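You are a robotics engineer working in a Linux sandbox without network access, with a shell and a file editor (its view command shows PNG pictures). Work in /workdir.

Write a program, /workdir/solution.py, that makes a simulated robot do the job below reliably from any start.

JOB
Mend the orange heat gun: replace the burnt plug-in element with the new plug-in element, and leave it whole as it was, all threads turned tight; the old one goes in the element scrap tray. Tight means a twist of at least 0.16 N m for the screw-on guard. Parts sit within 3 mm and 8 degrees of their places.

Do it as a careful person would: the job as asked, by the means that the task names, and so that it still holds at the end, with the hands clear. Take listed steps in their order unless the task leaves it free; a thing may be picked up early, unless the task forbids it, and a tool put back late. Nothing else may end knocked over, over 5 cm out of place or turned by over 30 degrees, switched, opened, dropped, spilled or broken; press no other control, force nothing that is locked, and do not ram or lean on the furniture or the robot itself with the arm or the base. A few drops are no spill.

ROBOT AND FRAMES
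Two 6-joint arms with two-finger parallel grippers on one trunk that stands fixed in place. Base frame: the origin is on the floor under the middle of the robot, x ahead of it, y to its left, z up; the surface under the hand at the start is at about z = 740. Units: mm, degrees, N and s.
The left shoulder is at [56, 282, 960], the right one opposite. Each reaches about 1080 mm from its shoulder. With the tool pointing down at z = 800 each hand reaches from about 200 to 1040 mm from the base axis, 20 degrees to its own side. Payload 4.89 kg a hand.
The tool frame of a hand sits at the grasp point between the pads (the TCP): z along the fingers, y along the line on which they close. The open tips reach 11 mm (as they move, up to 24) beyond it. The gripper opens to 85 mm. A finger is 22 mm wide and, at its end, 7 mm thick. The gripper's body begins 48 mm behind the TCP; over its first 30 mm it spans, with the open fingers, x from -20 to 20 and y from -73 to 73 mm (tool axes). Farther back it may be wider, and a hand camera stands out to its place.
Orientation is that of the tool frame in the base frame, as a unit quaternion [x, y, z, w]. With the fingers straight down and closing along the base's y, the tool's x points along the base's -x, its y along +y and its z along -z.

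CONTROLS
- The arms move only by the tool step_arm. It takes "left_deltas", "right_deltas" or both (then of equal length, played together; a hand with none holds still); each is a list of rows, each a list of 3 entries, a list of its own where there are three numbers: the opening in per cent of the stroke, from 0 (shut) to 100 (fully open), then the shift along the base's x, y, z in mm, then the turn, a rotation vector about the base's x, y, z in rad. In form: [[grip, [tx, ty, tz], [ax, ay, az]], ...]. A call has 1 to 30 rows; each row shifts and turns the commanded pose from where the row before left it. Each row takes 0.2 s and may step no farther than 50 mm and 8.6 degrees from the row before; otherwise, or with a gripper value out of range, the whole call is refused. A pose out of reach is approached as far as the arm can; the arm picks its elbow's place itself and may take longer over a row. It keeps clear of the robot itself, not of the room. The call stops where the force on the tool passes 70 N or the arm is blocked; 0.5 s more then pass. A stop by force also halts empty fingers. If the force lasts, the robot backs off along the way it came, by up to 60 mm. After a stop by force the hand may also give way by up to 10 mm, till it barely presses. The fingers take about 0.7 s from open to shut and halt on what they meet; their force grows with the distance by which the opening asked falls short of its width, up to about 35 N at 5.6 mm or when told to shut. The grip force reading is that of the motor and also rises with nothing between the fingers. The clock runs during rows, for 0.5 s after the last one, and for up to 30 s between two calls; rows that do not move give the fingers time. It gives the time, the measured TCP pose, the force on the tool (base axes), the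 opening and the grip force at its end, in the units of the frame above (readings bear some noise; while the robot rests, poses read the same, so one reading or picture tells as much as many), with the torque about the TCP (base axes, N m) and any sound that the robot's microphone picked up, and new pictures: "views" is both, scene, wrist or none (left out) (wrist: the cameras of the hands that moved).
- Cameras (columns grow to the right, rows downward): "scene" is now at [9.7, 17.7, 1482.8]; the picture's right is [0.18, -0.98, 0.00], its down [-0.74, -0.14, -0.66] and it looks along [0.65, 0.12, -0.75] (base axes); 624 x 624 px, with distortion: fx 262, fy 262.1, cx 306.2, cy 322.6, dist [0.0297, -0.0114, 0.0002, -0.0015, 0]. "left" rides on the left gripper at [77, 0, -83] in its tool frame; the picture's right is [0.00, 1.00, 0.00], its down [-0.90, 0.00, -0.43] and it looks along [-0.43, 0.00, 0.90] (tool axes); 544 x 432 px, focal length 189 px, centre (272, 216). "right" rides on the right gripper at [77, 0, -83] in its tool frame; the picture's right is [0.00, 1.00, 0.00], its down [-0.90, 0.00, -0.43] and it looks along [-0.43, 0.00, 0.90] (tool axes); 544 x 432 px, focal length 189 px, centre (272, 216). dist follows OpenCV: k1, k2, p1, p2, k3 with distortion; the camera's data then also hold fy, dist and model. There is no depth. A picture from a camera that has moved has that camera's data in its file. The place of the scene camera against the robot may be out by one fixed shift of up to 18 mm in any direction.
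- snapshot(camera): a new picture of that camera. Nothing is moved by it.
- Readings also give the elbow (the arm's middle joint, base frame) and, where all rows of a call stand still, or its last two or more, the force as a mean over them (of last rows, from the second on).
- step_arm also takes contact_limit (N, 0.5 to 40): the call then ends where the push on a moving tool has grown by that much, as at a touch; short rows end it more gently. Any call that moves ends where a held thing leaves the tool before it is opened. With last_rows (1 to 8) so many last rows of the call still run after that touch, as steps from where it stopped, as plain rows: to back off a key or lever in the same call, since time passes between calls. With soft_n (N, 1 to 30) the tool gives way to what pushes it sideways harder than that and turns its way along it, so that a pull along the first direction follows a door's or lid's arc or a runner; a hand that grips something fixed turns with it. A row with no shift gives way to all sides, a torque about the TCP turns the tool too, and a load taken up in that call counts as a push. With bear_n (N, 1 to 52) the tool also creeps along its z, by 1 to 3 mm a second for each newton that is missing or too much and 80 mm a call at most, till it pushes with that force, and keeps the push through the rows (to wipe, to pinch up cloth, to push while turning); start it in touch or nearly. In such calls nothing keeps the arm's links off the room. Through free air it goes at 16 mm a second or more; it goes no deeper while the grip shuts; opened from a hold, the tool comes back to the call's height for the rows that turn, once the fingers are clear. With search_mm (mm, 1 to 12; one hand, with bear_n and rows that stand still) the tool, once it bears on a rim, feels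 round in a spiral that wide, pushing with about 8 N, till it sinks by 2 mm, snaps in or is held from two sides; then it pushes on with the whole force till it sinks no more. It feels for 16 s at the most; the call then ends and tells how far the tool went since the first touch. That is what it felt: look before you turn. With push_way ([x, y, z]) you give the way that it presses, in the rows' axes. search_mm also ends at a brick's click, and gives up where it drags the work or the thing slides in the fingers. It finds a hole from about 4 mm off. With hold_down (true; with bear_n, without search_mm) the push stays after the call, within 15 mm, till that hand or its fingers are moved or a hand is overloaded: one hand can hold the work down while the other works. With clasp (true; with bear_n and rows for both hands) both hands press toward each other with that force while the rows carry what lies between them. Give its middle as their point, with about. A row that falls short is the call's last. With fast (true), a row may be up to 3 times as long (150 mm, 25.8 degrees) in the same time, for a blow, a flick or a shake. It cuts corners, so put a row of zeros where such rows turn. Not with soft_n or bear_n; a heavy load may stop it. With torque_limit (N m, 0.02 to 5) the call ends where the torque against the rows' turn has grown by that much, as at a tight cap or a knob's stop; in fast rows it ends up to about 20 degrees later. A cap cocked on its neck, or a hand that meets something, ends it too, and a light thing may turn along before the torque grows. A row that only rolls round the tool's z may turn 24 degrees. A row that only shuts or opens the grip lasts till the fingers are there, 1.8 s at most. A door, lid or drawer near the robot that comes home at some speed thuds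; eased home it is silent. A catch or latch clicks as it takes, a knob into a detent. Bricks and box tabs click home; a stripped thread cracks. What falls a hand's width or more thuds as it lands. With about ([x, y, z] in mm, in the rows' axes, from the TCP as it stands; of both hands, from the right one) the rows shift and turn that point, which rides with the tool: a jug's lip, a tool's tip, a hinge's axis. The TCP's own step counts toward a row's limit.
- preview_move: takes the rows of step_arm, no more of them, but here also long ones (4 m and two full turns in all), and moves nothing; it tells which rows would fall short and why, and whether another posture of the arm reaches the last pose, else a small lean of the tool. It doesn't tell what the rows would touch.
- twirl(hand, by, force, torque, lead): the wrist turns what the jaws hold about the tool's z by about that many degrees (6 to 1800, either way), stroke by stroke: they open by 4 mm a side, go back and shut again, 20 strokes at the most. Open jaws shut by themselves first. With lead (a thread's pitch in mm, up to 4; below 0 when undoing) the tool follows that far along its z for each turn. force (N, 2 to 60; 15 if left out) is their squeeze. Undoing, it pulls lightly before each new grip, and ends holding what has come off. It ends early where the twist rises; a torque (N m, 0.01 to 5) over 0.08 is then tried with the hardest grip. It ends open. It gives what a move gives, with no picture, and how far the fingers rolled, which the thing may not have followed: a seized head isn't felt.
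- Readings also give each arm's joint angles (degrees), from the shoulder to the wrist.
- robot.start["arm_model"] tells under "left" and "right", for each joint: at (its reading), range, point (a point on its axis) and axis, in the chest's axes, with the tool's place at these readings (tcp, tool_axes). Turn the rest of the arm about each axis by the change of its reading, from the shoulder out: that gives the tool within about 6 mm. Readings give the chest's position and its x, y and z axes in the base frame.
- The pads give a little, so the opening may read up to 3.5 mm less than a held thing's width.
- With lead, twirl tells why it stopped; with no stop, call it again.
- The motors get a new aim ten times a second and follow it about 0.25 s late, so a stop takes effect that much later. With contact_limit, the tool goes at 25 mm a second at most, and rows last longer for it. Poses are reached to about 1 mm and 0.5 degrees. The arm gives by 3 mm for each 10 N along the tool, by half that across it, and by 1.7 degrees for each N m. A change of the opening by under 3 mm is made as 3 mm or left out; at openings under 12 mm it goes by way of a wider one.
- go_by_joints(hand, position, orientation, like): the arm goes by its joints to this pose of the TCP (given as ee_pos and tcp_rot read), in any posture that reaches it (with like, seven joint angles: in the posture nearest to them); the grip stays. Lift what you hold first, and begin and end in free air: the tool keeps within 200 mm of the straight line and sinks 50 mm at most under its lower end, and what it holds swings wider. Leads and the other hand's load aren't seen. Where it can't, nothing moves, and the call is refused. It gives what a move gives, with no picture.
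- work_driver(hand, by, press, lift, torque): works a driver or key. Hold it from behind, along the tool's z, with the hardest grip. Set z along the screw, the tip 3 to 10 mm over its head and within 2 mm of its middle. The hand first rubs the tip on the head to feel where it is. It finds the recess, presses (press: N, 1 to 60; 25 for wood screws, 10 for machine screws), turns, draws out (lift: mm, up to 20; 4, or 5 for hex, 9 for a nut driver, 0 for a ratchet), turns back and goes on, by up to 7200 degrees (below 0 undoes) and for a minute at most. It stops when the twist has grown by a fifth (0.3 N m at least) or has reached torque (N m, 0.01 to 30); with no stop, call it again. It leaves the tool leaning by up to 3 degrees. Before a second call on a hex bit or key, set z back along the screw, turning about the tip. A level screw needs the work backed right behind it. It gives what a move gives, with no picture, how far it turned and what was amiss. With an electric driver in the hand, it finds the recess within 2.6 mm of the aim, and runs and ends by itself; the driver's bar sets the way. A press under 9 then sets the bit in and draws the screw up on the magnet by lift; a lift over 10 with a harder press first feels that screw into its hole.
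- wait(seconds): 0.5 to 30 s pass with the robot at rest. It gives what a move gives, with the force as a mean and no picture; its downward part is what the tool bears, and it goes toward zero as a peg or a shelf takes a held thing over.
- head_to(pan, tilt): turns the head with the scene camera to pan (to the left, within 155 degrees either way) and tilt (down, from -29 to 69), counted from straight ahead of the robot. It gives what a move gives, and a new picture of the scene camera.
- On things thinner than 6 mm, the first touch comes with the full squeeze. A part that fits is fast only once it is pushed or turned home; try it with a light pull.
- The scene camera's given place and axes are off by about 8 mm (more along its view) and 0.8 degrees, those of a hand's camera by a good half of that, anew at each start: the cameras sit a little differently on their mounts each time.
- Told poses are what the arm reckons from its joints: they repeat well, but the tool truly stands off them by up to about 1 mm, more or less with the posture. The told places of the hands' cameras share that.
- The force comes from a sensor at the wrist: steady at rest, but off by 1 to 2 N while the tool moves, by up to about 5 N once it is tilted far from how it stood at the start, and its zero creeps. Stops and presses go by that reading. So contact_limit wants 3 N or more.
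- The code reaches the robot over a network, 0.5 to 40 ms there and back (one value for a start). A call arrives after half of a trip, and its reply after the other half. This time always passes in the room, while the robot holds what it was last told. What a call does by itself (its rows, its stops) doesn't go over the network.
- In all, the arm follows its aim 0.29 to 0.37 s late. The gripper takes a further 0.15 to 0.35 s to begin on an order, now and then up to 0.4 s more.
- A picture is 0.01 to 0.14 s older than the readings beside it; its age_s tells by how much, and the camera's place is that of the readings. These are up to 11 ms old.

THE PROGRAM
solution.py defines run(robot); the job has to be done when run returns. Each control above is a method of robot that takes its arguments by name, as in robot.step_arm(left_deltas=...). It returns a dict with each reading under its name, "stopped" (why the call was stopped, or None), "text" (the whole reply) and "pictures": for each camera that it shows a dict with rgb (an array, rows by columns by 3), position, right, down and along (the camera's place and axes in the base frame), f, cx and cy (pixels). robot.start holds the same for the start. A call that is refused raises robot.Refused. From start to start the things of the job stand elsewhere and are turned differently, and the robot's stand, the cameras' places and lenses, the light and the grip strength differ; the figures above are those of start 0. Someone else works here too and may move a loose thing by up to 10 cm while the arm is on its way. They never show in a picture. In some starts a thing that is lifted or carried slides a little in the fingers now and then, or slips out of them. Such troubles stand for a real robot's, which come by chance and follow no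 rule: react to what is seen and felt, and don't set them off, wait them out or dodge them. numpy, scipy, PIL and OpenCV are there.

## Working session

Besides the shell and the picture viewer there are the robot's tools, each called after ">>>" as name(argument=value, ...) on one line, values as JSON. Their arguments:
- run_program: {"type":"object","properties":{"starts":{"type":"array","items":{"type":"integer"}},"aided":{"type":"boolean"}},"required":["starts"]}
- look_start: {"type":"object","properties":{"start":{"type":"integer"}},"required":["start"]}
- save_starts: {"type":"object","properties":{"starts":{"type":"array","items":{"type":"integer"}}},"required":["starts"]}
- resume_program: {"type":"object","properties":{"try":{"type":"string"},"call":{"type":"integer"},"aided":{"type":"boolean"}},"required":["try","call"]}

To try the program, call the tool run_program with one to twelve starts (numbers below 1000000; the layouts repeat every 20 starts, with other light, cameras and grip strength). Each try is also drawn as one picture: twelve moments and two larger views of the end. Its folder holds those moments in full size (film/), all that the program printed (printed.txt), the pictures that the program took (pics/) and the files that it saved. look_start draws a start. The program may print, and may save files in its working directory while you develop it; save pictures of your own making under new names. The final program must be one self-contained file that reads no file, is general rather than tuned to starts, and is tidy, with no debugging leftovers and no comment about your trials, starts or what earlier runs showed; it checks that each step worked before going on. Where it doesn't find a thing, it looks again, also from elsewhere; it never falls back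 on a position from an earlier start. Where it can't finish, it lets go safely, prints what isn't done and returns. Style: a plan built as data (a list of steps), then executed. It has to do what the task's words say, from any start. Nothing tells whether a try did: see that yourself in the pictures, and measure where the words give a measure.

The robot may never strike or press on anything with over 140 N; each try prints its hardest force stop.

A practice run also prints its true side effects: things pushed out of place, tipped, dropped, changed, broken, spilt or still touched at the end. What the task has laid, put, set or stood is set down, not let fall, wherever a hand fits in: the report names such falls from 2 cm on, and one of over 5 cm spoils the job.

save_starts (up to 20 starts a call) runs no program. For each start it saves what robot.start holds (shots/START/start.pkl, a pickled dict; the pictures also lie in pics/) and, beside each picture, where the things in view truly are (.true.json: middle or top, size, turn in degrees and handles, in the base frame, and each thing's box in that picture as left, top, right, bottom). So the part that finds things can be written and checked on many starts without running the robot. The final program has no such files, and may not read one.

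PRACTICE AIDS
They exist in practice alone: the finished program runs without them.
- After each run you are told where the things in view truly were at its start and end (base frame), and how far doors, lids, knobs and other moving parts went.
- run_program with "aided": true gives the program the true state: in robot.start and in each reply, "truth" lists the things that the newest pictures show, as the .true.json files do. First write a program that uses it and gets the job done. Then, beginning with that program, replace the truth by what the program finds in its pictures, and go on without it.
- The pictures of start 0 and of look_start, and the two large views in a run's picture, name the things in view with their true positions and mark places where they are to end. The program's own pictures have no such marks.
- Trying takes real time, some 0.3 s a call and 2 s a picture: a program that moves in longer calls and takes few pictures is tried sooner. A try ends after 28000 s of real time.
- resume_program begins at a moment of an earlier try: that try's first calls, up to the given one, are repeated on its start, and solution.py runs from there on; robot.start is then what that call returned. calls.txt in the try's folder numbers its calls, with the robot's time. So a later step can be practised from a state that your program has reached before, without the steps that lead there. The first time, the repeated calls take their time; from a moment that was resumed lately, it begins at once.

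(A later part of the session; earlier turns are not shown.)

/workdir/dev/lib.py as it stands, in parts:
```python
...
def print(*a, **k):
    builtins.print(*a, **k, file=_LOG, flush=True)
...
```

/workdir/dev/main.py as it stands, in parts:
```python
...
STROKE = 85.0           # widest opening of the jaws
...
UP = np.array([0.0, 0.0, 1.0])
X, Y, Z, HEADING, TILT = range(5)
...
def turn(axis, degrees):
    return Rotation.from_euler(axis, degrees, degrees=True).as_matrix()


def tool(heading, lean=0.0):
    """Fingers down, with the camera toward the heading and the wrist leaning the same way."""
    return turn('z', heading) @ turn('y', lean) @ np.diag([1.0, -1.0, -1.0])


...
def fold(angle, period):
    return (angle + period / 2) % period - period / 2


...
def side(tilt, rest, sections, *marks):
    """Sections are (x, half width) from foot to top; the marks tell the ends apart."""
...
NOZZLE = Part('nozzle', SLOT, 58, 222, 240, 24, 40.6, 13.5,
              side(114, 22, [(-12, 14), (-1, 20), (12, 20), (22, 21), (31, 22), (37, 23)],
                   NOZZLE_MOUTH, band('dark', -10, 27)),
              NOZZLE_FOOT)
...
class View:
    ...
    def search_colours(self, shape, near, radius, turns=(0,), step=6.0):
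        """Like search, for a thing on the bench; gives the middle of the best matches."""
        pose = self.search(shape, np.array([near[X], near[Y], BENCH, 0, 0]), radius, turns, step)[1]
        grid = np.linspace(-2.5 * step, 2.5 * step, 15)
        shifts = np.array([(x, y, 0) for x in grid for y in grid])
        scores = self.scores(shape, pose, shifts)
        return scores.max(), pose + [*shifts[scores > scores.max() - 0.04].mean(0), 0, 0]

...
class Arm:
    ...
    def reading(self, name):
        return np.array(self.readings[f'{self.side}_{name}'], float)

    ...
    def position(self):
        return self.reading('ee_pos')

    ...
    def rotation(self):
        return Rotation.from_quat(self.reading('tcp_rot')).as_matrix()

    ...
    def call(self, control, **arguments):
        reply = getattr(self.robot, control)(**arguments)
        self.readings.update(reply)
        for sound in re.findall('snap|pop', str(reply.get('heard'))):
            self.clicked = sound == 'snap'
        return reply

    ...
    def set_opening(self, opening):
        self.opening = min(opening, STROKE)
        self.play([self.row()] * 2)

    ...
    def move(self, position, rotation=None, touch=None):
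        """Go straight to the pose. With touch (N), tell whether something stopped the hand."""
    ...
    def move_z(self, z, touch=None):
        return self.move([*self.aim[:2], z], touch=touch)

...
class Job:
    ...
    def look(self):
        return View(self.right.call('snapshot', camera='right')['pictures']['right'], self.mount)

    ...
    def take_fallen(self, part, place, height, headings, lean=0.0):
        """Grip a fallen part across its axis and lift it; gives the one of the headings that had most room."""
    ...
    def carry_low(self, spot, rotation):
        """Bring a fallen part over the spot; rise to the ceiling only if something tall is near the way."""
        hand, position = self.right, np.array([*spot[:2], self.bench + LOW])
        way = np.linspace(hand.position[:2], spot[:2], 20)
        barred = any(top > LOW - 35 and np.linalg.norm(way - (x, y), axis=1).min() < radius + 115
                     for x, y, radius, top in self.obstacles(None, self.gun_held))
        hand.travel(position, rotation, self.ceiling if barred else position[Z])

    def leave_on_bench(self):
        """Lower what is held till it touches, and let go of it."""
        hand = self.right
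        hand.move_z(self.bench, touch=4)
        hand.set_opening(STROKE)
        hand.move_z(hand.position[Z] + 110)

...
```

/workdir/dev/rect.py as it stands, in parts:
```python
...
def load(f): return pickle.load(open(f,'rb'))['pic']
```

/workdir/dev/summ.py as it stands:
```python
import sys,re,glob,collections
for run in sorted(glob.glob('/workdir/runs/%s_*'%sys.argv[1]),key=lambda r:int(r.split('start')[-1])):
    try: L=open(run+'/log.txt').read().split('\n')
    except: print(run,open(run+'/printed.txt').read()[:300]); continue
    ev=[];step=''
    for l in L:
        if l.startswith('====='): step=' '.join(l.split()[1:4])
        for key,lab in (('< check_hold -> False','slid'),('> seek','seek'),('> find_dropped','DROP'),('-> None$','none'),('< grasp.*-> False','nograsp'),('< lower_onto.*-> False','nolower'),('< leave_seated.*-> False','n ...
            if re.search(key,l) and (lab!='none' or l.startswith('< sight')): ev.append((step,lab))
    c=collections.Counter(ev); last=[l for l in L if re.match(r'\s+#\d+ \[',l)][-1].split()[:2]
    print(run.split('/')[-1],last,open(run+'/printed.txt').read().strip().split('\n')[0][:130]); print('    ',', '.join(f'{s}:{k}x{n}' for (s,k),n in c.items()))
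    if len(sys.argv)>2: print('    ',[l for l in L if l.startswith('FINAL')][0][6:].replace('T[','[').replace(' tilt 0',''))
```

```bash
cd /workdir; python3 dev/summ.py 063; grep -h "^FINAL" runs/063_*/log.txt | grep -o "lean [0-9]*" | tr '\n' ' '; echo; grep -E "twirl" -A1 runs/063_start111/log.txt | cut -c1-260; grep -E "^> |look_down_on|left the tool" runs/063_start136/log.txt | cut -c1-130 | head -50; for r in runs/06[23]_*; do echo $r $(grep "twirl" $r/log.txt | grep -oE "rolled: [0-9.]+" | awk '{s+=$2} END {print s}') $(grep -c "torque asked" $r/log.txt); done
```

```text
063_start104 ['#379', '[659]'] The guard has slipped out of the fingers.
     unscrew the guard:DROPx1
063_start105 ['#359', '[611]'] The heat gun is mended.
     
063_start106 ['#401', '[697]'] Looking for the nozzle on the bench.
     push the nozzle:nonex1, push the nozzle:seekx1
063_start107 ['#363', '[652]'] The heat gun is mended.
     
063_start108 ['#366', '[642]'] The heat gun is mended.
     pull the burnt:nonex1
063_start109 ['#460', '[758]'] The nozzle has slipped out of the fingers.
     push the nozzle:DROPx1, push the nozzle:seekx1
063_start110 ['#361', '[638]'] The heat gun is mended.
     
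063_start111 ['#358', '[638]'] The heat gun is mended.
     
063_start112 ['#379', '[652]'] The heat gun is mended.
     measure the gun:nonex1, measure the gun:seekx1
063_start113 ['#362', '[645]'] The heat gun is mended.
     
063_start116 ['#380', '[651]'] The heat gun is mended.
     
063_start136 ['#823', '[1072]'] The nozzle has slipped out of the fingers.
     lift the tube:slidx1, push the nozzle:thudx1, push the nozzle:DROPx1, push the nozzle:nonex28, push the nozzle:seekx7
lean 0 lean 0 lean 0 lean 0 lean 0 lean 0 lean 0 lean 0 lean 0 lean 0 lean 12 lean 12 
  #83 [151] r twirl p=[601.5 119.1 941.2] h=-38.8 z=[-0.4 -0.1] j7=-106.5 f=[0.0 -0.3 0.3] w=64.7 ## fingers rolled: -405.0 | strokes: 4
  #84 [152] r step_ p=[602.5 118.5 937.2] h=-38.8 z=[0.0 -0.0] j7=-106.5 f=[0.3 -0.4 0.4] w=67.6 e=[-0.3 -0.0 -0.0][0.0 -0.0 -0.0] 
  #85 [201] r twirl p=[601.7 119.2 940.2] h=-173.8 z=[0.2 0.5] j7=28.4 f=[0.5 -0.4 0.5] w=64.7 ## fingers rolled: -405.0 | strokes: 4
  #86 [203] r step_ p=[602.7 118.3 937.1] h=-173.7 z=[0.2 -0.1] j7=28.5 f=[0.3 -0.2 0.4] w=67.6 e=[-0.1 -0.2 -0.1][-0.1 -0.2 0.1] 
  #87 [227] r twirl p=[601.8 118.4 944.3] h=6.0 z=[-0.2 -0.0] j7=-151.3 f=[0.1 -0.2 -0.5] w=51.6 ## fingers rolled: -360.0 | strokes: 3 | stopped: it has come off its thread and is still held
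  #88 [228] r step_ p=[601.8 118.3 944.2] h=-83.8 z=[-0.1 -0.1] j7=-61.5 f=[1.0 -0.5 -0.7] w=51.6 e=[0.0 -0.1 -0.1][-0.1 -0.2 0.2] 
--
  #287 [501] r twirl p=[602.0 119.4 938.6] h=-127.9 z=[0.1 -0.1] j7=-17.3 f=[0.7 -0.3 0.5] w=64.4 ## fingers rolled: 405.0 | strokes: 4
  #288 [502] r step_ p=[603.0 119.2 938.7] h=-127.9 z=[0.1 -0.1] j7=-17.4 f=[0.4 -0.2 0.2] w=67.2 e=[-0.0 -0.1 -0.5][-0.1 -0.1 -0.0] 
  #289 [533] r twirl p=[601.8 119.6 936.5] h=-172.7 z=[0.6 -0.4] j7=27.7 f=[0.4 -0.4 0.4] w=64.4 ## fingers rolled: 405.0 | strokes: 4
  #290 [535] r step_ p=[602.8 119.5 939.5] h=-172.7 z=[-0.0 0.1] j7=27.4 f=[0.4 -0.6 0.1] w=68.4 e=[-0.2 0.2 0.3][0.1 0.0 0.0] 
  #291 [563] r twirl p=[601.3 119.4 938.2] h=133.0 z=[0.3 -0.1] j7=82.0 f=[0.4 -0.5 0.5] w=64.4 ## fingers rolled: 243.0 | strokes: 4 | stopped: the twist at the wrist rose to the torque asked for
  #292 [564] r step_ p=[601.3 119.4 938.2] h=133.0 z=[0.3 -0.1] j7=82.0 f=[0.4 -0.3 -0.1] w=75.7 e=[0.0 0.0 0.0][-0.0 0.0 -0.0] 
> grasp nozzle [ 700.33 171.55 1020.95 -82.5 0. ] -82.50
> set_down [470.47 116.62 798.68 -82.53 0. ]
> set_down [465.47 -23.38 795.68 -82.53 0. ]
> grasp outlet tube [700.55 171.17 980.75 -82.53 0. ] -82.53
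> set_down [ 545.47 -178.38 838.68 -82.53 0. ]
> grasp burnt element [700.21 171.71 962.79 -82.53 0. ] -82.53
> set_down [614.33 -9.45 834.68 -82.53 0. ]
> pick_up new element
> grasp new element [780. 1.57 833.68 -82.53 0. ] -82.53
> lower_onto new element [700.18 172.06 962.68 -82.53 0. ]
> pick_up outlet tube
> grasp outlet tube [ 545.82 -178.47 838.68 -82.53 0. ] -82.53
> lower_onto outlet tube [700.41 171.77 980.68 -82.53 0. ]
> pick_up guard
> grasp guard [465.03 -22.96 795.68 -82.53 0. ] -82.53
> lower_onto guard [700.18 171.25 927.68 -82.53 0. ]
> pick_up nozzle
> grasp nozzle [472.38 116.66 798.68 -86.51 0. ] -86.51
  #330 [582] r step_ p=[660.4 162.1 1085.2] h=-83.6 z=[-1.6 11.8] j7=-64.3 f=[-0.6 -0.9 -1.3] w=8.8 ## heard: thud, thud, thud | s
> find_dropped nozzle
> retrieve nozzle [ 660.4 162.1 1085.2]
> seek slot [660.4 162.1 798.68 -82.53 0. ] 150 ([613.86 -9.79 834.68] [613.86 -9.79 809.68] [613.86 -9.79 784.68] [700.14 172.16 
> seek nfoot [660.4 162.1 798.68 -82.53 0. ] 150 ([613.86 -9.79 834.68] [613.86 -9.79 809.68] [613.86 -9.79 784.68] [700.14 172.16
> find_lying nozzle [ 660.4 162.1 1085.2]
< look_down_on nozzle -> (0.98 [385.46 318.98 740. 328. 0. ]) 
> seek slot [385.46 318.98 798.68 -82.53 0. ] 150 ([613.86 -9.79 834.68] [613.86 -9.79 809.68] [613.86 -9.79 784.68] [700.14 172.1
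> seek nfoot [385.46 318.98 798.68 -82.53 0. ] 150 ([613.86 -9.79 834.68] [613.86 -9.79 809.68] [613.86 -9.79 784.68] [700.14 172.
> find_lying nozzle [385.46 318.98 740. 328. 0. ]
< look_down_on nozzle -> (0.99 [384.54 320.19 740. 328. 0. ]) 
> stand_up nozzle [384.54 320.19 740. 328. 0. ]
> take_fallen nozzle [384.54 320.19 740. 328. 0. ] 22 [328. 508.]
< look_down_on nozzle -> (1.00 [456.76 107.38 740. 272. 0. ]) 
> take_fallen nozzle [456.76 107.38 740. 272. 0. ] 22 (272.00) 38
  #575 [777] r step_ p=[456.1 103.4 889.9] h=-88.1 z=[-1.1 35.3] j7=-57.0 f=[-0.4 -2.2 -2.2] w=29.2 ## stopped in row 5 (right han
> seek slot [456.1 103.4 798.68 -82.53 0. ] 150 ([613.86 -9.79 834.68] [613.86 -9.79 809.68] [613.86 -9.79 784.68] [700.14 172.16 
> seek nfoot [456.1 103.4 798.68 -82.53 0. ] 150 ([613.86 -9.79 834.68] [613.86 -9.79 809.68] [613.86 -9.79 784.68] [700.14 172.16
> find_lying nozzle [456.1 103.4 889.9]
< look_down_on nozzle -> (0.99 [422.38 99.12 740. 152. 0. ]) 
> stand_up nozzle [422.38 99.12 740. 152. 0. ]
> take_fallen nozzle [422.38 99.12 740. 152. 0. ] 22 [152. 332.]
< look_down_on nozzle -> (1.00 [456.96 107.66 740. 272. 0. ]) 
> take_fallen nozzle [456.96 107.66 740. 272. 0. ] 22 (272.00) 38
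> seek slot [455.3 106.5 798.68 -82.53 0. ] 150 ([613.86 -9.79 834.68] [613.86 -9.79 809.68] [613.86 -9.79 784.68] [700.14 172.16 
> pick_up nozzle
> grasp nozzle [ 452.18 111.3 798.68 -170.63 0. ] -170.63
> set_down [470.47 116.62 798.68 -82.53 0. ]
> pick_up nozzle
> grasp nozzle [470.49 117.5 798.68 -82.89 0. ] -82.89
> lower_onto nozzle [ 700.24 172.5 1020.68 -82.53 0. ]
runs/062_start100 1059 1
runs/062_start101 1061 1
runs/062_start102 1058 1
runs/062_start103 1057 1
runs/062_start92 1066 1
runs/062_start93 1057 1
runs/062_start94 1068 1
runs/062_start95 1063 1
runs/062_start96 0
runs/062_start97 1071 1
runs/062_start98 1066 1
runs/062_start99 1062 1
runs/063_start104 1068 1
runs/063_start105 1058 1
runs/063_start106 1060 1
runs/063_start107 1067 1
runs/063_start108 1058 1
runs/063_start109 1072 1
runs/063_start110 1074 1
runs/063_start111 1053 1
runs/063_start112 1065 1
runs/063_start113 1058 1
runs/063_start116 1060 1
runs/063_start136 1066 1
```

View /workdir/runs/063_start136/film.png

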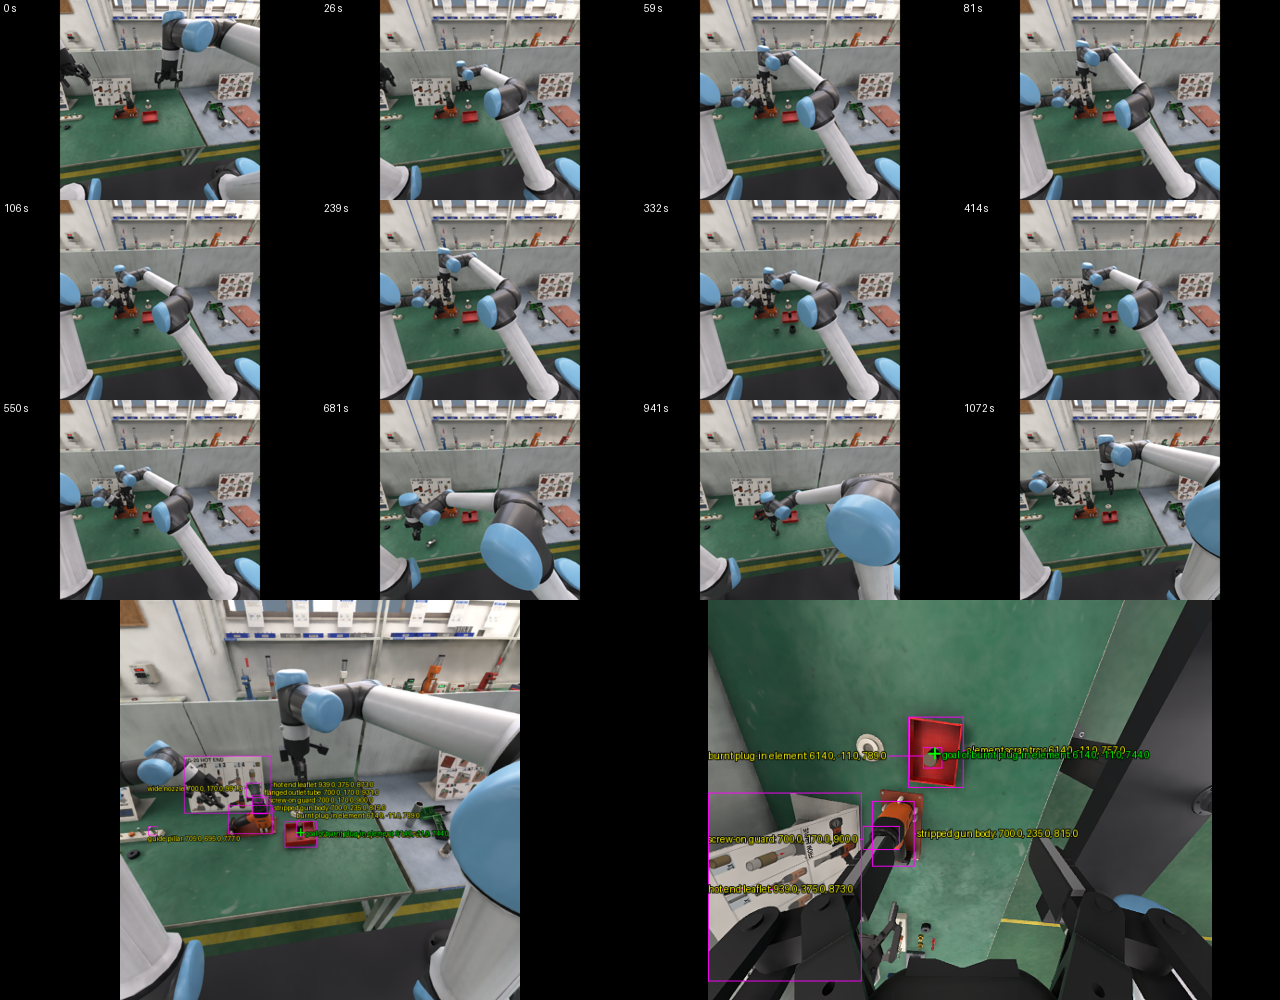

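```bash
cd /workdir; grep -n "> take_fallen nozzle \[456.76" -B9 -A8 runs/063_start136/log.txt | cut -c1-200; sed -n 545,562p runs/063_start136/calls.txt | cut -c1-110; grep "^FINAL" runs/063_start136/log.txt; python3 - <<'E'
import pickle,glob
f=sorted(glob.glob('/workdir/runs/063_start136/v5*.pkl'))[-1]
print(f,pickle.load(open(f,'rb'))['mount'].round(3).tolist())
E
```

```text
582-  #556 [754] r step_ p=[455.1 106.6 767.2] h=90.2 z=[-0.3 -0.2] j7=131.2 f=[-0.1 -0.9 -1.3] w=85.2 e=[0.0 -0.1 0.0][0.0 -0.0 -0.0] 
583-  #557 [756] r step_ p=[454.9 106.9 877.3] h=90.2 z=[-0.3 -0.2] j7=131.3 f=[0.1 -0.1 -1.8] w=85.2 e=[-0.2 0.2 0.1][0.0 -0.0 -0.0] 
584-  #562 [758] r step_ p=[454.7 106.6 1085.2] h=90.2 z=[-0.3 -0.2] j7=131.3 f=[-0.6 -0.1 -1.5] w=85.2 e=[-0.4 -0.2 0.5][0.0 -0.0 -0.0] 
585-  #564 [760] r step_ p=[455.0 106.8 1085.2] h=-82.5 z=[-0.3 -0.3] j7=-56.2 f=[0.1 -0.3 -1.4] w=85.2 e=[0.0 0.1 0.4][-0.2 -0.0 0.0] 
586-  #565 [762] r step_ p=[445.4 182.9 1084.8] h=-82.5 z=[-1.4 11.5] j7=-53.6 f=[-0.4 -1.3 -1.8] w=85.2 e=[-0.1 -0.1 0.1][-0.3 -0.2 0.0] 
587-  #566 [764] r step_ p=[446.0 183.7 931.0] h=-82.5 z=[-2.0 11.6] j7=-53.7 f=[-0.1 -0.7 -1.2] w=85.2 e=[0.5 0.7 0.3][-0.2 0.4 0.1] 
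588-  #567 snapshot
589-< search_colours side_noz -> (1.00 [456.76 107.38 740. 272. 0. ])
590-< look_down_on nozzle -> (1.00 [456.76 107.38 740. 272. 0. ]) 
591:> take_fallen nozzle [456.76 107.38 740. 272. 0. ] 22 (272.00) 38
592-  #569 [766] r step_ p=[445.9 183.3 1085.1] h=-82.5 z=[-1.8 11.6] j7=-53.7 f=[-0.5 -0.9 -1.7] w=67.2 e=[0.3 0.2 0.4][-0.2 0.2 0.0] 
593-  #571 [767] r step_ p=[455.9 103.7 1085.2] h=-88.0 z=[-1.1 35.3] j7=-57.1 f=[-0.7 -1.7 -1.6] w=67.2 e=[-0.6 0.2 0.5][0.0 -0.1 -0.1] 
594-  #572 [770] r step_ p=[456.4 103.7 838.2] h=-88.0 z=[-1.2 35.2] j7=-57.1 f=[-0.5 -2.2 -2.0] w=67.2 e=[-0.1 0.2 0.5][-0.0 0.0 -0.0] 
595-  #573 [773] r step_* p=[456.5 103.9 767.9] h=-88.0 z=[-1.2 35.2] j7=-57.1 f=[-0.7 -2.2 -1.4] w=67.2 e=[0.0 0.4 0.2][-0.0 0.0 -0.0] 
596-  #574 [776] r step_ p=[456.4 103.9 768.0] h=-88.1 z=[-1.1 35.2] j7=-57.1 f=[-0.3 -1.8 -1.0] w=41.1 e=[-0.1 0.4 0.3][-0.1 -0.0 -0.1] 
597-  #575 [777] r step_ p=[456.1 103.4 889.9] h=-88.1 z=[-1.1 35.3] j7=-57.0 f=[-0.4 -2.2 -2.2] w=29.2 ## stopped in row 5 (right hand): the held thing left the tool; the commanded pose is now the me
598-> seek slot [456.1 103.4 798.68 -82.53 0. ] 150 ([613.86 -9.79 834.68] [613.86 -9.79 809.68] [613.86 -9.79 784.68] [700.14 172.16 830.68] [700.14 172.16 855.68] [700.14 172.16 880.68] [700.14 172.
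599-  #580 [779] r step_ p=[456.1 103.2 1085.3] h=-88.1 z=[-0.9 35.4] j7=-56.8 f=[-0.6 -2.6 -1.6] w=85.2 e=[0.0 -0.2 0.6][0.1 -0.2 -0.2] 
545 730.7 s step_arm
546 730.7 s preview_move
547 732.8 s step_arm
548 734.2 s step_arm
549 736.6 s step_arm
550 740.0 s step_arm
551 742.3 s step_arm
552 743.9 s step_arm
553 744.0 s preview_move
554 746.4 s step_arm
555 752.3 s step_arm
556 754.1 s step_arm
557 755.7 s step_arm
558 755.7 s preview_move
559 755.7 s preview_move
560 755.7 s preview_move
561 755.8 s preview_move
562 757.8 s step_arm
FINAL        lean 12 jaw [-0.4  -0.14 -0.03 -0.96 -0.42 -0.56 -0.57  1.44 -0.25]
/workdir/runs/063_start136/v593.pkl [-0.669, 0.507, 9.613, -0.262, 0.171, 0.227]
```

```bash
cd /workdir; cp solution.py dev/solution_log_v14.py; { cat dev/main.py; cat <<'E'

np.set_printoptions(suppress=True, precision=1, linewidth=200)
def run(robot):
    job = Job(robot); hand = job.right
    job.axis = np.array([700.14, 172.16]); job.heading = -82.5; job.bench = 740.7; job.lean = 0
    job.mount = np.array([-0.669, 0.507, 9.613, -0.262, 0.171, 0.227]); job.jaw_offsets = [-0.4]; job.holder = np.array([780., 1.5])
    hand.move(hand.aim, tool(-82.5))
    def truth():
        r = hand.call('snapshot', camera='right')
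        o = [o for o in r.get('truth', []) if 'nozzle' in o['name']]
        if not o: return None
        o = o[0]; return o
    def rel():
        o = truth()
        if o is None: return 'unseen'
        return f"{hand.rotation.T @ (np.array(o['centre']) - hand.position)} tilt {o['tilt']} yaw {o['yaw']} w {hand.width}"
    near = np.array([457., 107., 740., 0, 0])
    for rep in range(4):
        for off, lean in ((0, 38), (-4, 38), (4, 38)):
            hand.opening = STROKE
            hand.move([near[0] - 10, near[1] + 77, 930], tool(-82.5))
            score, pose = job.look().search_colours(NOZZLE.side.shape, near, 120, range(0, 360, 8), 3)
            print('found', round(score, 2), pose, truth() and (truth()['centre'], truth()['tilt']))
            if score < 0.8: return
            if abs(fold(pose[HEADING] + 90, 360)) > 50:
                try:
                    h = job.take_fallen(NOZZLE, pose, 22, pose[HEADING] + [0, 180])
                    job.carry_low(np.array([457., 107.]), tool(h - pose[HEADING] - 90)); job.leave_on_bench()
                except Dropped: print('   dropped while laying out')
                near = np.array([457., 107., 740., 0, 0]); continue
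            rot = tool(pose[HEADING], lean)
            middle = np.array([*(pose[:2] + off * turn('z', pose[HEADING])[:2, 0]), job.bench + 22])
            target = middle + rot @ [0, 0.4, 5 / rot[2, 2]]
            hand.opening = 67
            hand.move(target + 70 * UP, rot)
            if hand.move(target, touch=5): print('   touch', hand.position - target); hand.move_z(hand.position[Z] + 6)
            hand.set_opening(0)
            print(f'off {off}: shut  ', rel(), hand.reading('grip_force'))
            try:
                hand.move_z(job.bench + 150); print('    lifted', rel())
                hand.call('wait', seconds=3); print('    waited', rel())
                hand.move([457, 104, job.bench + 60]); print('    down  ', rel())
                job.leave_on_bench()
            except Dropped:
                print('    DROPPED', hand.position, hand.width); hand.set_opening(STROKE); hand.move_z(job.bench + 150)
            near = np.array([457., 107., 740., 0, 0])
E
} > solution.py
```

```text
(no output)
```

>>> resume_program(try="063_start136", call=557, aided=true)

```text
start 136: the program ran to its end; ended at 1013 s after 200 calls; force stops 0; side effects: none; picture: runs/064_start136/film.png
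truly, at the start (base frame, mm): flanged outlet tube middle [700.0, 170.0, 931.0], turned -90.0 degrees; new plug-in element middle [780.0, 0.0, 788.0], turned -90.0 degrees; screw-on guard middle [700.0, 170.0, 899.0], turned -90.0 degrees; wide nozzle middle [700.0, 170.0, 991.0], turned -90.0 degrees; element scrap tray top [614.0, -11.0, 744.0], turned 90.0 degrees
truly, at the end (base frame, mm): flanged outlet tube middle [700.0, 171.0, 931.0], turned -93.0 degrees; new plug-in element middle [700.0, 170.0, 917.0], turned -90.0 degrees; screw-on guard middle [700.0, 170.0, 900.0], turned -86.0 degrees; wide nozzle middle [477.0, 208.0, 754.0], turned -155.0 degrees; burnt plug-in element middle [614.0, -11.0, 789.0], turned -90.0 degrees; element scrap tray top [614.0, -11.0, 744.0], turned 90.0 degrees; element scrap tray middle [614.0, -11.0, 757.0], turned 90.0 degrees; stripped gun body middle [700.0, 235.0, 815.0], turned -90.0 degrees; guide pillar middle [705.0, 695.0, 777.0], turned -90.0 degrees; guide pillar middle [705.0, 745.0, 777.0], turned -90.0 degrees; locating ring middle [600.0, 745.0, 749.0], turned -90.0 degrees; sprue bush middle [705.0, 795.0, 762.0], turned -90.0 degrees; ejector pin middle [705.0, 845.0, 774.0], turned -90.0 degrees; core insert middle [620.0, 825.0, 750.0], turned -90.0 degrees
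yaw 42.0 w 42.0
    waited [17.2  0.2  3.4] tilt 114 yaw 42.0 w 42.0
    down   [17.5  0.3  3.4] tilt 114 yaw 42.0 w 42.0
found 0.99 [454.4 111.2 740.  312.    0. ] ([464.0, 96.0, 754.0], 114)
off 0: shut   [20.2 -0.3  0.6] tilt 114 yaw 41.0 w 41.1 42.4
    lifted [20.4  0.1 -0.3] tilt 114 yaw 41.0 w 41.1
    waited [19.6 -0.5 -0. ] tilt 114 yaw 41.0 w 41.1
    down   [20.  -0.3  0.3] tilt 114 yaw 41.0 w 41.1
found 0.99 [457.1 108.3 740.  312.    0. ] ([467.0, 93.0, 754.0], 114)
off -4: shut   [22.1  0.2 -1.3] tilt 113 yaw 41.0 w 40.8 42.9
    lifted [23.5  0.3 -1.2] tilt 113 yaw 41.0 w 40.8
    waited [23.4  0.4 -1.2] tilt 113 yaw 41.0 w 40.8
    down   [22.2  0.2 -1.2] tilt 113 yaw 41.0 w 40.8
found 0.99 [459.2 105.6 740.  312.    0. ] ([469.0, 90.0, 754.0], 114)
off 4: shut   [16.5 -0.5  3.9] tilt 114 yaw 41.0 w 42.3 42.8
    lifted [16.1 -0.5  3.7] tilt 114 yaw 41.0 w 42.3
    waited [16.1 -0.5  3.6] tilt 114 yaw 41.0 w 42.3
    down   [16.6 -0.4  3.7] tilt 114 yaw 41.0 w 42.3
found 0.99 [454.3 111.8 740.  312.    0. ] ([465.0, 96.0, 754.0], 114)
off 0: shut   [20.8 -0.2  1.2] tilt 114 yaw 42.0 w 40.8 42.0
    lifted [20.5 -0.3  1.3] tilt 114 yaw 42.0 w 40.8
    waited [20.4 -0.3  1.2] tilt 114 yaw 42.0 w 40.8
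    down   [20.3  0.2  0.6] tilt 114 yaw 42.0 w 40.8
found 0.99 [456.8 107.9 740.  312.    0. ] ([467.0, 93.0, 754.0], 114)
off -4: shut   [22.9  1.1 -0.5] tilt 114 yaw 40.0 w 40.8 42.8
    lifted [22.7  0.9 -1.1] tilt 114 yaw 40.0 w 40.8
    waited [23.3  0.9 -0.5] tilt 114 yaw 40.0 w 40.8
    down   [22.4  0.4 -0.9] tilt 114 yaw 40.0 w 40.8
found 0.99 [459.5 106.  740.  312.    0. ] ([469.0, 90.0, 754.0], 114)
off 4: shut   [16.9  0.4  3.7] tilt 114 yaw 41.0 w 42.3 42.1
    lifted [17.1 -0.1  3.8] tilt 114 yaw 41.0 w 42.3
    waited [16.6 -0.1  3. ] tilt 114 yaw 41.0 w 42.3
    down   [17.5  0.3  3.7] tilt 114 yaw 41.0 w 42.3
found 0.99 [454.6 111.6 740.  312.    0. ] ([464.0, 96.0, 754.0], 114)
off 0: shut   [20.  -0.2  2. ] tilt 114 yaw 41.0 w 41.1 42.4
    DROPPED [456.9 108.5 884.1] 16.0
found 0.99 [457.8 113.8 740.  312.    0. ] ([468.0, 98.0, 754.0], 114)
off -4: shut   [22.3 -0.  -1.3] tilt 113 yaw 41.0 w 40.8 42.5
    lifted [22.4  0.8 -0.8] tilt 113 yaw 41.0 w 40.8
    waited [22.3  0.8 -1. ] tilt 113 yaw 41.0 w 40.8
    down   [23.2  0.4 -1. ] tilt 113 yaw 41.0 w 40.8
found 0.99 [458.7 105.6 740.  312.    0. ] ([469.0, 91.0, 754.0], 114)
off 4: shut   [15.6 -0.1  4.9] tilt 114 yaw 40.0 w 42.8 42.5
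    DROPPED [463.8  98.8 890.5] 30.4
```

```bash
cd /workdir; cp dev/main.py solution.py; cmp solution.py dev/main_v14.py && echo same; grep -nE "open\(|pickle|truth|TEST|_log|start [0-9]" solution.py; awk 'length>120' solution.py | wc -l
```

```text
same
0
```

>>> run_program(starts=[114,115,117,118,119,120,121,122,123,124,125,126])

```text
start 114: the program ran to its end; ended at 621 s after 361 calls; force stops 0; side effects: none; picture: runs/065_start114/film.png
truly, at the start (base frame, mm): flanged outlet tube middle [600.0, 70.0, 931.0], turned -90.0 degrees; new plug-in element middle [680.0, -100.0, 788.0], turned -90.0 degrees; screw-on guard middle [600.0, 70.0, 899.0], turned -90.0 degrees; wide nozzle middle [600.0, 70.0, 991.0], turned -90.0 degrees; element scrap tray top [462.0, -228.0, 744.0], turned -121.0 degrees; stripped gun body middle [600.0, 135.0, 815.0], turned -90.0 degrees
truly, at the end (base frame, mm): flanged outlet tube middle [599.0, 70.0, 931.0], turned -90.0 degrees; new plug-in element middle [599.0, 70.0, 917.0], turned -91.0 degrees; screw-on guard middle [599.0, 70.0, 900.0], turned -91.0 degrees; wide nozzle middle [599.0, 70.0, 991.0], turned -91.0 degrees; burnt plug-in element middle [461.0, -229.0, 789.0], turned -90.0 degrees; element scrap tray top [462.0, -228.0, 744.0], turned -121.0 degrees; stripped gun body middle [600.0, 135.0, 815.0], turned -90.0 degrees; hot end leaflet middle [819.0, 380.0, 873.0], turned -99.0 degrees; element scrap tray middle [462.0, -228.0, 757.0], turned -121.0 degrees; guide pillar middle [605.0, 595.0, 777.0], turned -90.0 degrees
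The heat gun is mended.

start 115: the program ran to its end; ended at 641 s after 364 calls; force stops 0; side effects: none; picture: runs/065_start115/film.png
truly, at the start (base frame, mm): flanged outlet tube middle [650.0, 70.0, 931.0], turned -90.0 degrees; new plug-in element middle [730.0, -100.0, 788.0], turned -90.0 degrees; screw-on guard middle [650.0, 70.0, 899.0], turned -90.0 degrees; wide nozzle middle [650.0, 70.0, 991.0], turned -90.0 degrees; element scrap tray top [518.0, -130.0, 744.0], turned -116.0 degrees; element scrap tray middle [518.0, -130.0, 757.0], turned -116.0 degrees
truly, at the end (base frame, mm): flanged outlet tube middle [649.0, 70.0, 931.0], turned -94.0 degrees; new plug-in element middle [650.0, 70.0, 917.0], turned -90.0 degrees; screw-on guard middle [650.0, 70.0, 900.0], turned -91.0 degrees; wide nozzle middle [649.0, 70.0, 991.0], turned -91.0 degrees; burnt plug-in element middle [517.0, -131.0, 789.0], turned -90.0 degrees; element scrap tray top [518.0, -130.0, 744.0], turned -116.0 degrees; stripped gun body middle [650.0, 135.0, 815.0], turned -90.0 degrees; hot end leaflet middle [816.0, 375.0, 873.0], turned -86.0 degrees; element scrap tray middle [518.0, -130.0, 757.0], turned -116.0 degrees; guide pillar middle [655.0, 595.0, 777.0], turned -90.0 degrees
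The heat gun is mended.

start 117: the program ran to its end; ended at 626 s after 365 calls; force stops 0; side effects: none; picture: runs/065_start117/film.png
truly, at the start (base frame, mm): flanged outlet tube middle [650.0, 70.0, 931.0], turned -90.0 degrees; new plug-in element middle [730.0, -100.0, 788.0], turned -90.0 degrees; screw-on guard middle [650.0, 70.0, 899.0], turned -90.0 degrees; wide nozzle middle [650.0, 70.0, 991.0], turned -90.0 degrees; element scrap tray top [617.0, -122.0, 744.0], turned -72.0 degrees; hot end leaflet middle [818.0, 410.0, 873.0], turned -85.0 degrees
truly, at the end (base frame, mm): flanged outlet tube middle [651.0, 69.0, 931.0], turned -90.0 degrees; screw-on guard middle [651.0, 70.0, 899.0], turned -93.0 degrees; wide nozzle middle [651.0, 69.0, 991.0], turned -90.0 degrees; burnt plug-in element middle [617.0, -123.0, 789.0], turned -90.0 degrees; element scrap tray top [617.0, -122.0, 744.0], turned -72.0 degrees; stripped gun body middle [651.0, 135.0, 815.0], turned -90.0 degrees; hot end leaflet middle [818.0, 410.0, 873.0], turned -85.0 degrees; element scrap tray middle [617.0, -122.0, 757.0], turned -72.0 degrees; guide pillar middle [655.0, 595.0, 777.0], turned -90.0 degrees
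The heat gun is mended.

start 118: the program ran to its end; ended at 701 s after 400 calls; force stops 0; side effects: none; picture: runs/065_start118/film.png
truly, at the start (base frame, mm): flanged outlet tube middle [650.0, 120.0, 931.0], turned -90.0 degrees; new plug-in element middle [730.0, -50.0, 788.0], turned -90.0 degrees; screw-on guard middle [650.0, 120.0, 899.0], turned -90.0 degrees; wide nozzle middle [650.0, 120.0, 991.0], turned -90.0 degrees; element scrap tray top [573.0, -171.0, 744.0], turned -77.0 degrees; element scrap tray middle [573.0, -171.0, 757.0], turned -77.0 degrees; stripped gun body middle [650.0, 185.0, 815.0], turned -90.0 degrees
truly, at the end (base frame, mm): flanged outlet tube middle [651.0, 119.0, 931.0], turned -89.0 degrees; new plug-in element middle [651.0, 119.0, 917.0], turned -90.0 degrees; screw-on guard middle [651.0, 119.0, 899.0], turned -94.0 degrees; wide nozzle middle [651.0, 119.0, 991.0], turned -90.0 degrees; burnt plug-in element middle [572.0, -170.0, 789.0], turned -90.0 degrees; element scrap tray top [573.0, -171.0, 744.0], turned -77.0 degrees; stripped gun body middle [651.0, 184.0, 815.0], turned -90.0 degrees; hot end leaflet middle [888.0, 315.0, 873.0], turned -85.0 degrees; element scrap tray middle [573.0, -171.0, 757.0], turned -77.0 degrees; guide pillar middle [655.0, 645.0, 777.0], turned -90.0 degrees
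Putting the nozzle down to grip it afresh.
The heat gun is mended.

start 119: the program ran to its end; ended at 616 s after 356 calls; force stops 0; side effects: none; picture: runs/065_start119/film.png
truly, at the start (base frame, mm): flanged outlet tube middle [600.0, 120.0, 931.0], turned -90.0 degrees; new plug-in element middle [680.0, -50.0, 788.0], turned -90.0 degrees; screw-on guard middle [600.0, 120.0, 899.0], turned -90.0 degrees; wide nozzle middle [600.0, 120.0, 991.0], turned -90.0 degrees; element scrap tray top [600.0, -211.0, 744.0], turned -95.0 degrees; stripped gun body middle [600.0, 185.0, 815.0], turned -90.0 degrees; element scrap tray middle [600.0, -211.0, 757.0], turned -95.0 degrees
truly, at the end (base frame, mm): flanged outlet tube middle [601.0, 120.0, 931.0], turned -76.0 degrees; new plug-in element middle [601.0, 120.0, 917.0], turned -90.0 degrees; screw-on guard middle [601.0, 120.0, 899.0], turned -94.0 degrees; wide nozzle middle [601.0, 120.0, 991.0], turned -93.0 degrees; burnt plug-in element middle [601.0, -211.0, 789.0], turned -90.0 degrees; element scrap tray top [600.0, -211.0, 744.0], turned -95.0 degrees; stripped gun body middle [601.0, 185.0, 815.0], turned -90.0 degrees; hot end leaflet middle [797.0, 280.0, 873.0], turned -91.0 degrees; guide pillar middle [605.0, 645.0, 777.0], turned -90.0 degrees; element scrap tray middle [600.0, -211.0, 757.0], turned -95.0 degrees
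The heat gun is mended.

start 120: the program ran to its end; ended at 619 s after 361 calls; force stops 0; side effects: none; picture: runs/065_start120/film.png
truly, at the start (base frame, mm): flanged outlet tube middle [600.0, 120.0, 931.0], turned -90.0 degrees; new plug-in element middle [680.0, -50.0, 788.0], turned -90.0 degrees; screw-on guard middle [600.0, 120.0, 899.0], turned -90.0 degrees; wide nozzle middle [600.0, 120.0, 991.0], turned -90.0 degrees; element scrap tray top [518.0, -162.0, 744.0], turned -95.0 degrees
truly, at the end (base frame, mm): flanged outlet tube middle [599.0, 120.0, 931.0], turned -90.0 degrees; new plug-in element middle [599.0, 121.0, 917.0], turned -90.0 degrees; screw-on guard middle [599.0, 121.0, 900.0], turned -89.0 degrees; wide nozzle middle [599.0, 120.0, 991.0], turned -92.0 degrees; burnt plug-in element middle [518.0, -162.0, 789.0], turned -90.0 degrees; element scrap tray top [518.0, -162.0, 744.0], turned -95.0 degrees; stripped gun body middle [599.0, 186.0, 815.0], turned -90.0 degrees; hot end leaflet middle [788.0, 509.0, 873.0], turned -83.0 degrees; element scrap tray middle [518.0, -162.0, 757.0], turned -95.0 degrees; guide pillar middle [605.0, 645.0, 777.0], turned -90.0 degrees
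The heat gun is mended.

start 121: the program ran to its end; ended at 643 s after 362 calls; force stops 0; side effects: none; picture: runs/065_start121/film.png
truly, at the start (base frame, mm): flanged outlet tube middle [600.0, 120.0, 931.0], turned -90.0 degrees; new plug-in element middle [680.0, -50.0, 788.0], turned -90.0 degrees; screw-on guard middle [600.0, 120.0, 899.0], turned -90.0 degrees; wide nozzle middle [600.0, 120.0, 991.0], turned -90.0 degrees; element scrap tray top [462.0, 47.0, 744.0], turned 106.0 degrees
truly, at the end (base frame, mm): flanged outlet tube middle [599.0, 120.0, 931.0], turned -88.0 degrees; new plug-in element middle [599.0, 120.0, 917.0], turned -90.0 degrees; screw-on guard middle [599.0, 120.0, 900.0], turned -89.0 degrees; wide nozzle middle [599.0, 120.0, 991.0], turned -89.0 degrees; burnt plug-in element middle [462.0, 46.0, 789.0], turned -90.0 degrees; element scrap tray top [462.0, 47.0, 744.0], turned 106.0 degrees; stripped gun body middle [599.0, 185.0, 815.0], turned -90.0 degrees; hot end leaflet middle [807.0, 401.0, 873.0], turned -96.0 degrees; element scrap tray middle [462.0, 47.0, 757.0], turned 106.0 degrees; guide pillar middle [605.0, 645.0, 777.0], turned -90.0 degrees
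The heat gun is mended.

start 122: the program ran to its end; ended at 633 s after 358 calls; force stops 0; side effects: none; picture: runs/065_start122/film.png
truly, at the start (base frame, mm): flanged outlet tube middle [600.0, 120.0, 931.0], turned -90.0 degrees; new plug-in element middle [680.0, -50.0, 788.0], turned -90.0 degrees; screw-on guard middle [600.0, 120.0, 899.0], turned -90.0 degrees; wide nozzle middle [600.0, 120.0, 991.0], turned -90.0 degrees; element scrap tray top [515.0, -209.0, 744.0], turned -98.0 degrees
truly, at the end (base frame, mm): flanged outlet tube middle [600.0, 120.0, 931.0], turned -92.0 degrees; new plug-in element middle [601.0, 120.0, 917.0], turned -90.0 degrees; screw-on guard middle [601.0, 120.0, 899.0], turned -95.0 degrees; wide nozzle middle [600.0, 120.0, 991.0], turned -91.0 degrees; burnt plug-in element middle [515.0, -210.0, 789.0], turned -93.0 degrees; element scrap tray top [515.0, -209.0, 744.0], turned -98.0 degrees; stripped gun body middle [601.0, 185.0, 815.0], turned -90.0 degrees; hot end leaflet middle [791.0, 304.0, 873.0], turned -85.0 degrees; element scrap tray middle [515.0, -209.0, 757.0], turned -98.0 degrees; guide pillar middle [605.0, 645.0, 777.0], turned -90.0 degrees
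The heat gun is mended.

start 123: the program ran to its end; ended at 633 s after 378 calls; force stops 0; side effects: none; picture: runs/065_start123/film.png
truly, at the start (base frame, mm): flanged outlet tube middle [600.0, 170.0, 931.0], turned -90.0 degrees; new plug-in element middle [680.0, 0.0, 788.0], turned -90.0 degrees; screw-on guard middle [600.0, 170.0, 899.0], turned -90.0 degrees; wide nozzle middle [600.0, 170.0, 991.0], turned -90.0 degrees; element scrap tray top [514.0, -15.0, 744.0], turned -77.0 degrees
truly, at the end (base frame, mm): flanged outlet tube middle [599.0, 169.0, 931.0], turned -91.0 degrees; new plug-in element middle [599.0, 170.0, 917.0], turned -91.0 degrees; screw-on guard middle [599.0, 170.0, 900.0], turned -106.0 degrees; wide nozzle middle [599.0, 169.0, 991.0], turned -91.0 degrees; burnt plug-in element middle [515.0, -15.0, 789.0], turned -90.0 degrees; element scrap tray top [514.0, -15.0, 744.0], turned -77.0 degrees; stripped gun body middle [599.0, 235.0, 815.0], turned -90.0 degrees; hot end leaflet middle [808.0, 394.0, 873.0], turned -87.0 degrees; element scrap tray middle [514.0, -15.0, 757.0], turned -77.0 degrees; guide pillar middle [605.0, 695.0, 777.0], turned -90.0 degrees
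Looking for the guard on the bench.
The heat gun is mended.

start 124: the program ran to its end; ended at 794 s after 479 calls; force stops 0; side effects: none; picture: runs/065_start124/film.png
truly, at the start (base frame, mm): flanged outlet tube middle [600.0, 70.0, 931.0], turned -90.0 degrees; new plug-in element middle [680.0, -100.0, 788.0], turned -90.0 degrees; screw-on guard middle [600.0, 70.0, 899.0], turned -90.0 degrees; wide nozzle middle [600.0, 70.0, 991.0], turned -90.0 degrees; element scrap tray top [566.0, -277.0, 744.0], turned -120.0 degrees; stripped gun body middle [600.0, 135.0, 815.0], turned -90.0 degrees
truly, at the end (base frame, mm): flanged outlet tube middle [599.0, 70.0, 931.0], turned -90.0 degrees; new plug-in element middle [599.0, 71.0, 917.0], turned -90.0 degrees; screw-on guard middle [599.0, 71.0, 899.0], turned -95.0 degrees; wide nozzle middle [599.0, 70.0, 991.0], turned -91.0 degrees; burnt plug-in element middle [566.0, -277.0, 789.0], turned -90.0 degrees; element scrap tray top [566.0, -277.0, 744.0], turned -120.0 degrees; stripped gun body middle [599.0, 136.0, 815.0], turned -90.0 degrees; hot end leaflet middle [807.0, 470.0, 873.0], turned -108.0 degrees; guide pillar middle [605.0, 595.0, 777.0], turned -90.0 degrees; element scrap tray middle [566.0, -277.0, 757.0], turned -120.0 degrees
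The nozzle has slipped out of the fingers.
Looking for the nozzle on the bench.
The nozzle has slipped out of the fingers.
Looking for the nozzle on the bench.
The heat gun is mended.

start 125: the program ran to its end; ended at 640 s after 363 calls; force stops 0; side effects: none; picture: runs/065_start125/film.png
truly, at the start (base frame, mm): flanged outlet tube middle [600.0, 220.0, 931.0], turned -90.0 degrees; new plug-in element middle [680.0, 50.0, 788.0], turned -90.0 degrees; screw-on guard middle [600.0, 220.0, 899.0], turned -90.0 degrees; wide nozzle middle [600.0, 220.0, 991.0], turned -90.0 degrees; element scrap tray top [504.0, 18.0, 744.0], turned -84.0 degrees; stripped gun body middle [600.0, 285.0, 815.0], turned -90.0 degrees; hot end leaflet middle [792.0, 549.0, 873.0], turned -93.0 degrees
truly, at the end (base frame, mm): flanged outlet tube middle [601.0, 220.0, 931.0], turned -95.0 degrees; new plug-in element middle [601.0, 220.0, 917.0], turned -91.0 degrees; screw-on guard middle [601.0, 220.0, 899.0], turned -94.0 degrees; wide nozzle middle [601.0, 220.0, 991.0], turned -92.0 degrees; burnt plug-in element middle [503.0, 15.0, 789.0], turned -90.0 degrees; element scrap tray top [504.0, 18.0, 744.0], turned -84.0 degrees; stripped gun body middle [601.0, 285.0, 815.0], turned -90.0 degrees; hot end leaflet middle [792.0, 549.0, 873.0], turned -93.0 degrees; element scrap tray middle [504.0, 18.0, 757.0], turned -84.0 degrees; guide pillar middle [605.0, 745.0, 777.0], turned -90.0 degrees
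The heat gun is mended.

start 126: the program ran to its end; ended at 338 s after 534 calls; force stops 0; side effects: rg nozzle on the floor; picture: runs/065_start126/film.png
truly, at the start (base frame, mm): flanged outlet tube middle [650.0, 170.0, 931.0], turned -90.0 degrees; new plug-in element middle [730.0, 0.0, 788.0], turned -90.0 degrees; screw-on guard middle [650.0, 170.0, 899.0], turned -90.0 degrees; wide nozzle middle [650.0, 170.0, 991.0], turned -90.0 degrees; element scrap tray top [553.0, -7.0, 744.0], turned -55.0 degrees; stripped gun body middle [650.0, 235.0, 815.0], turned -90.0 degrees; element scrap tray middle [553.0, -7.0, 757.0], turned -55.0 degrees
truly, at the end (base frame, mm): flanged outlet tube middle [649.0, 169.0, 931.0], turned -90.0 degrees; new plug-in element middle [730.0, 0.0, 788.0], turned -90.0 degrees; screw-on guard middle [650.0, 170.0, 899.0], turned -90.0 degrees; wide nozzle middle [189.0, 184.0, 29.0], turned -102.0 degrees; element scrap tray top [553.0, -7.0, 744.0], turned -55.0 degrees; guide pillar middle [655.0, 695.0, 777.0], turned -90.0 degrees; guide pillar middle [655.0, 745.0, 777.0], turned -90.0 degrees; locating ring middle [550.0, 745.0, 749.0], turned -90.0 degrees; sprue bush middle [655.0, 795.0, 762.0], turned -90.0 degrees; ejector pin middle [655.0, 845.0, 774.0], turned -90.0 degrees; stripped gun body middle [650.0, 235.0, 815.0], turned -90.0 degrees; core insert middle [570.0, 825.0, 750.0], turned -90.0 degrees
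The nozzle has slipped out of the fingers.
Looking for the nozzle on the bench.
Could not pull the nozzle off: the nozzle is not to be seen.
While letting go: the right hand cannot reach [ 303.  266. 1086.]
Not done: pull the nozzle off; unscrew the guard; lift the tube and its sleeve off; pull the burnt element out and scrap it; plug the new element in; put the tube and its sleeve back; screw the guard on tight; push the nozzle on; let go of the gun; check the gun; take the hands away.
```

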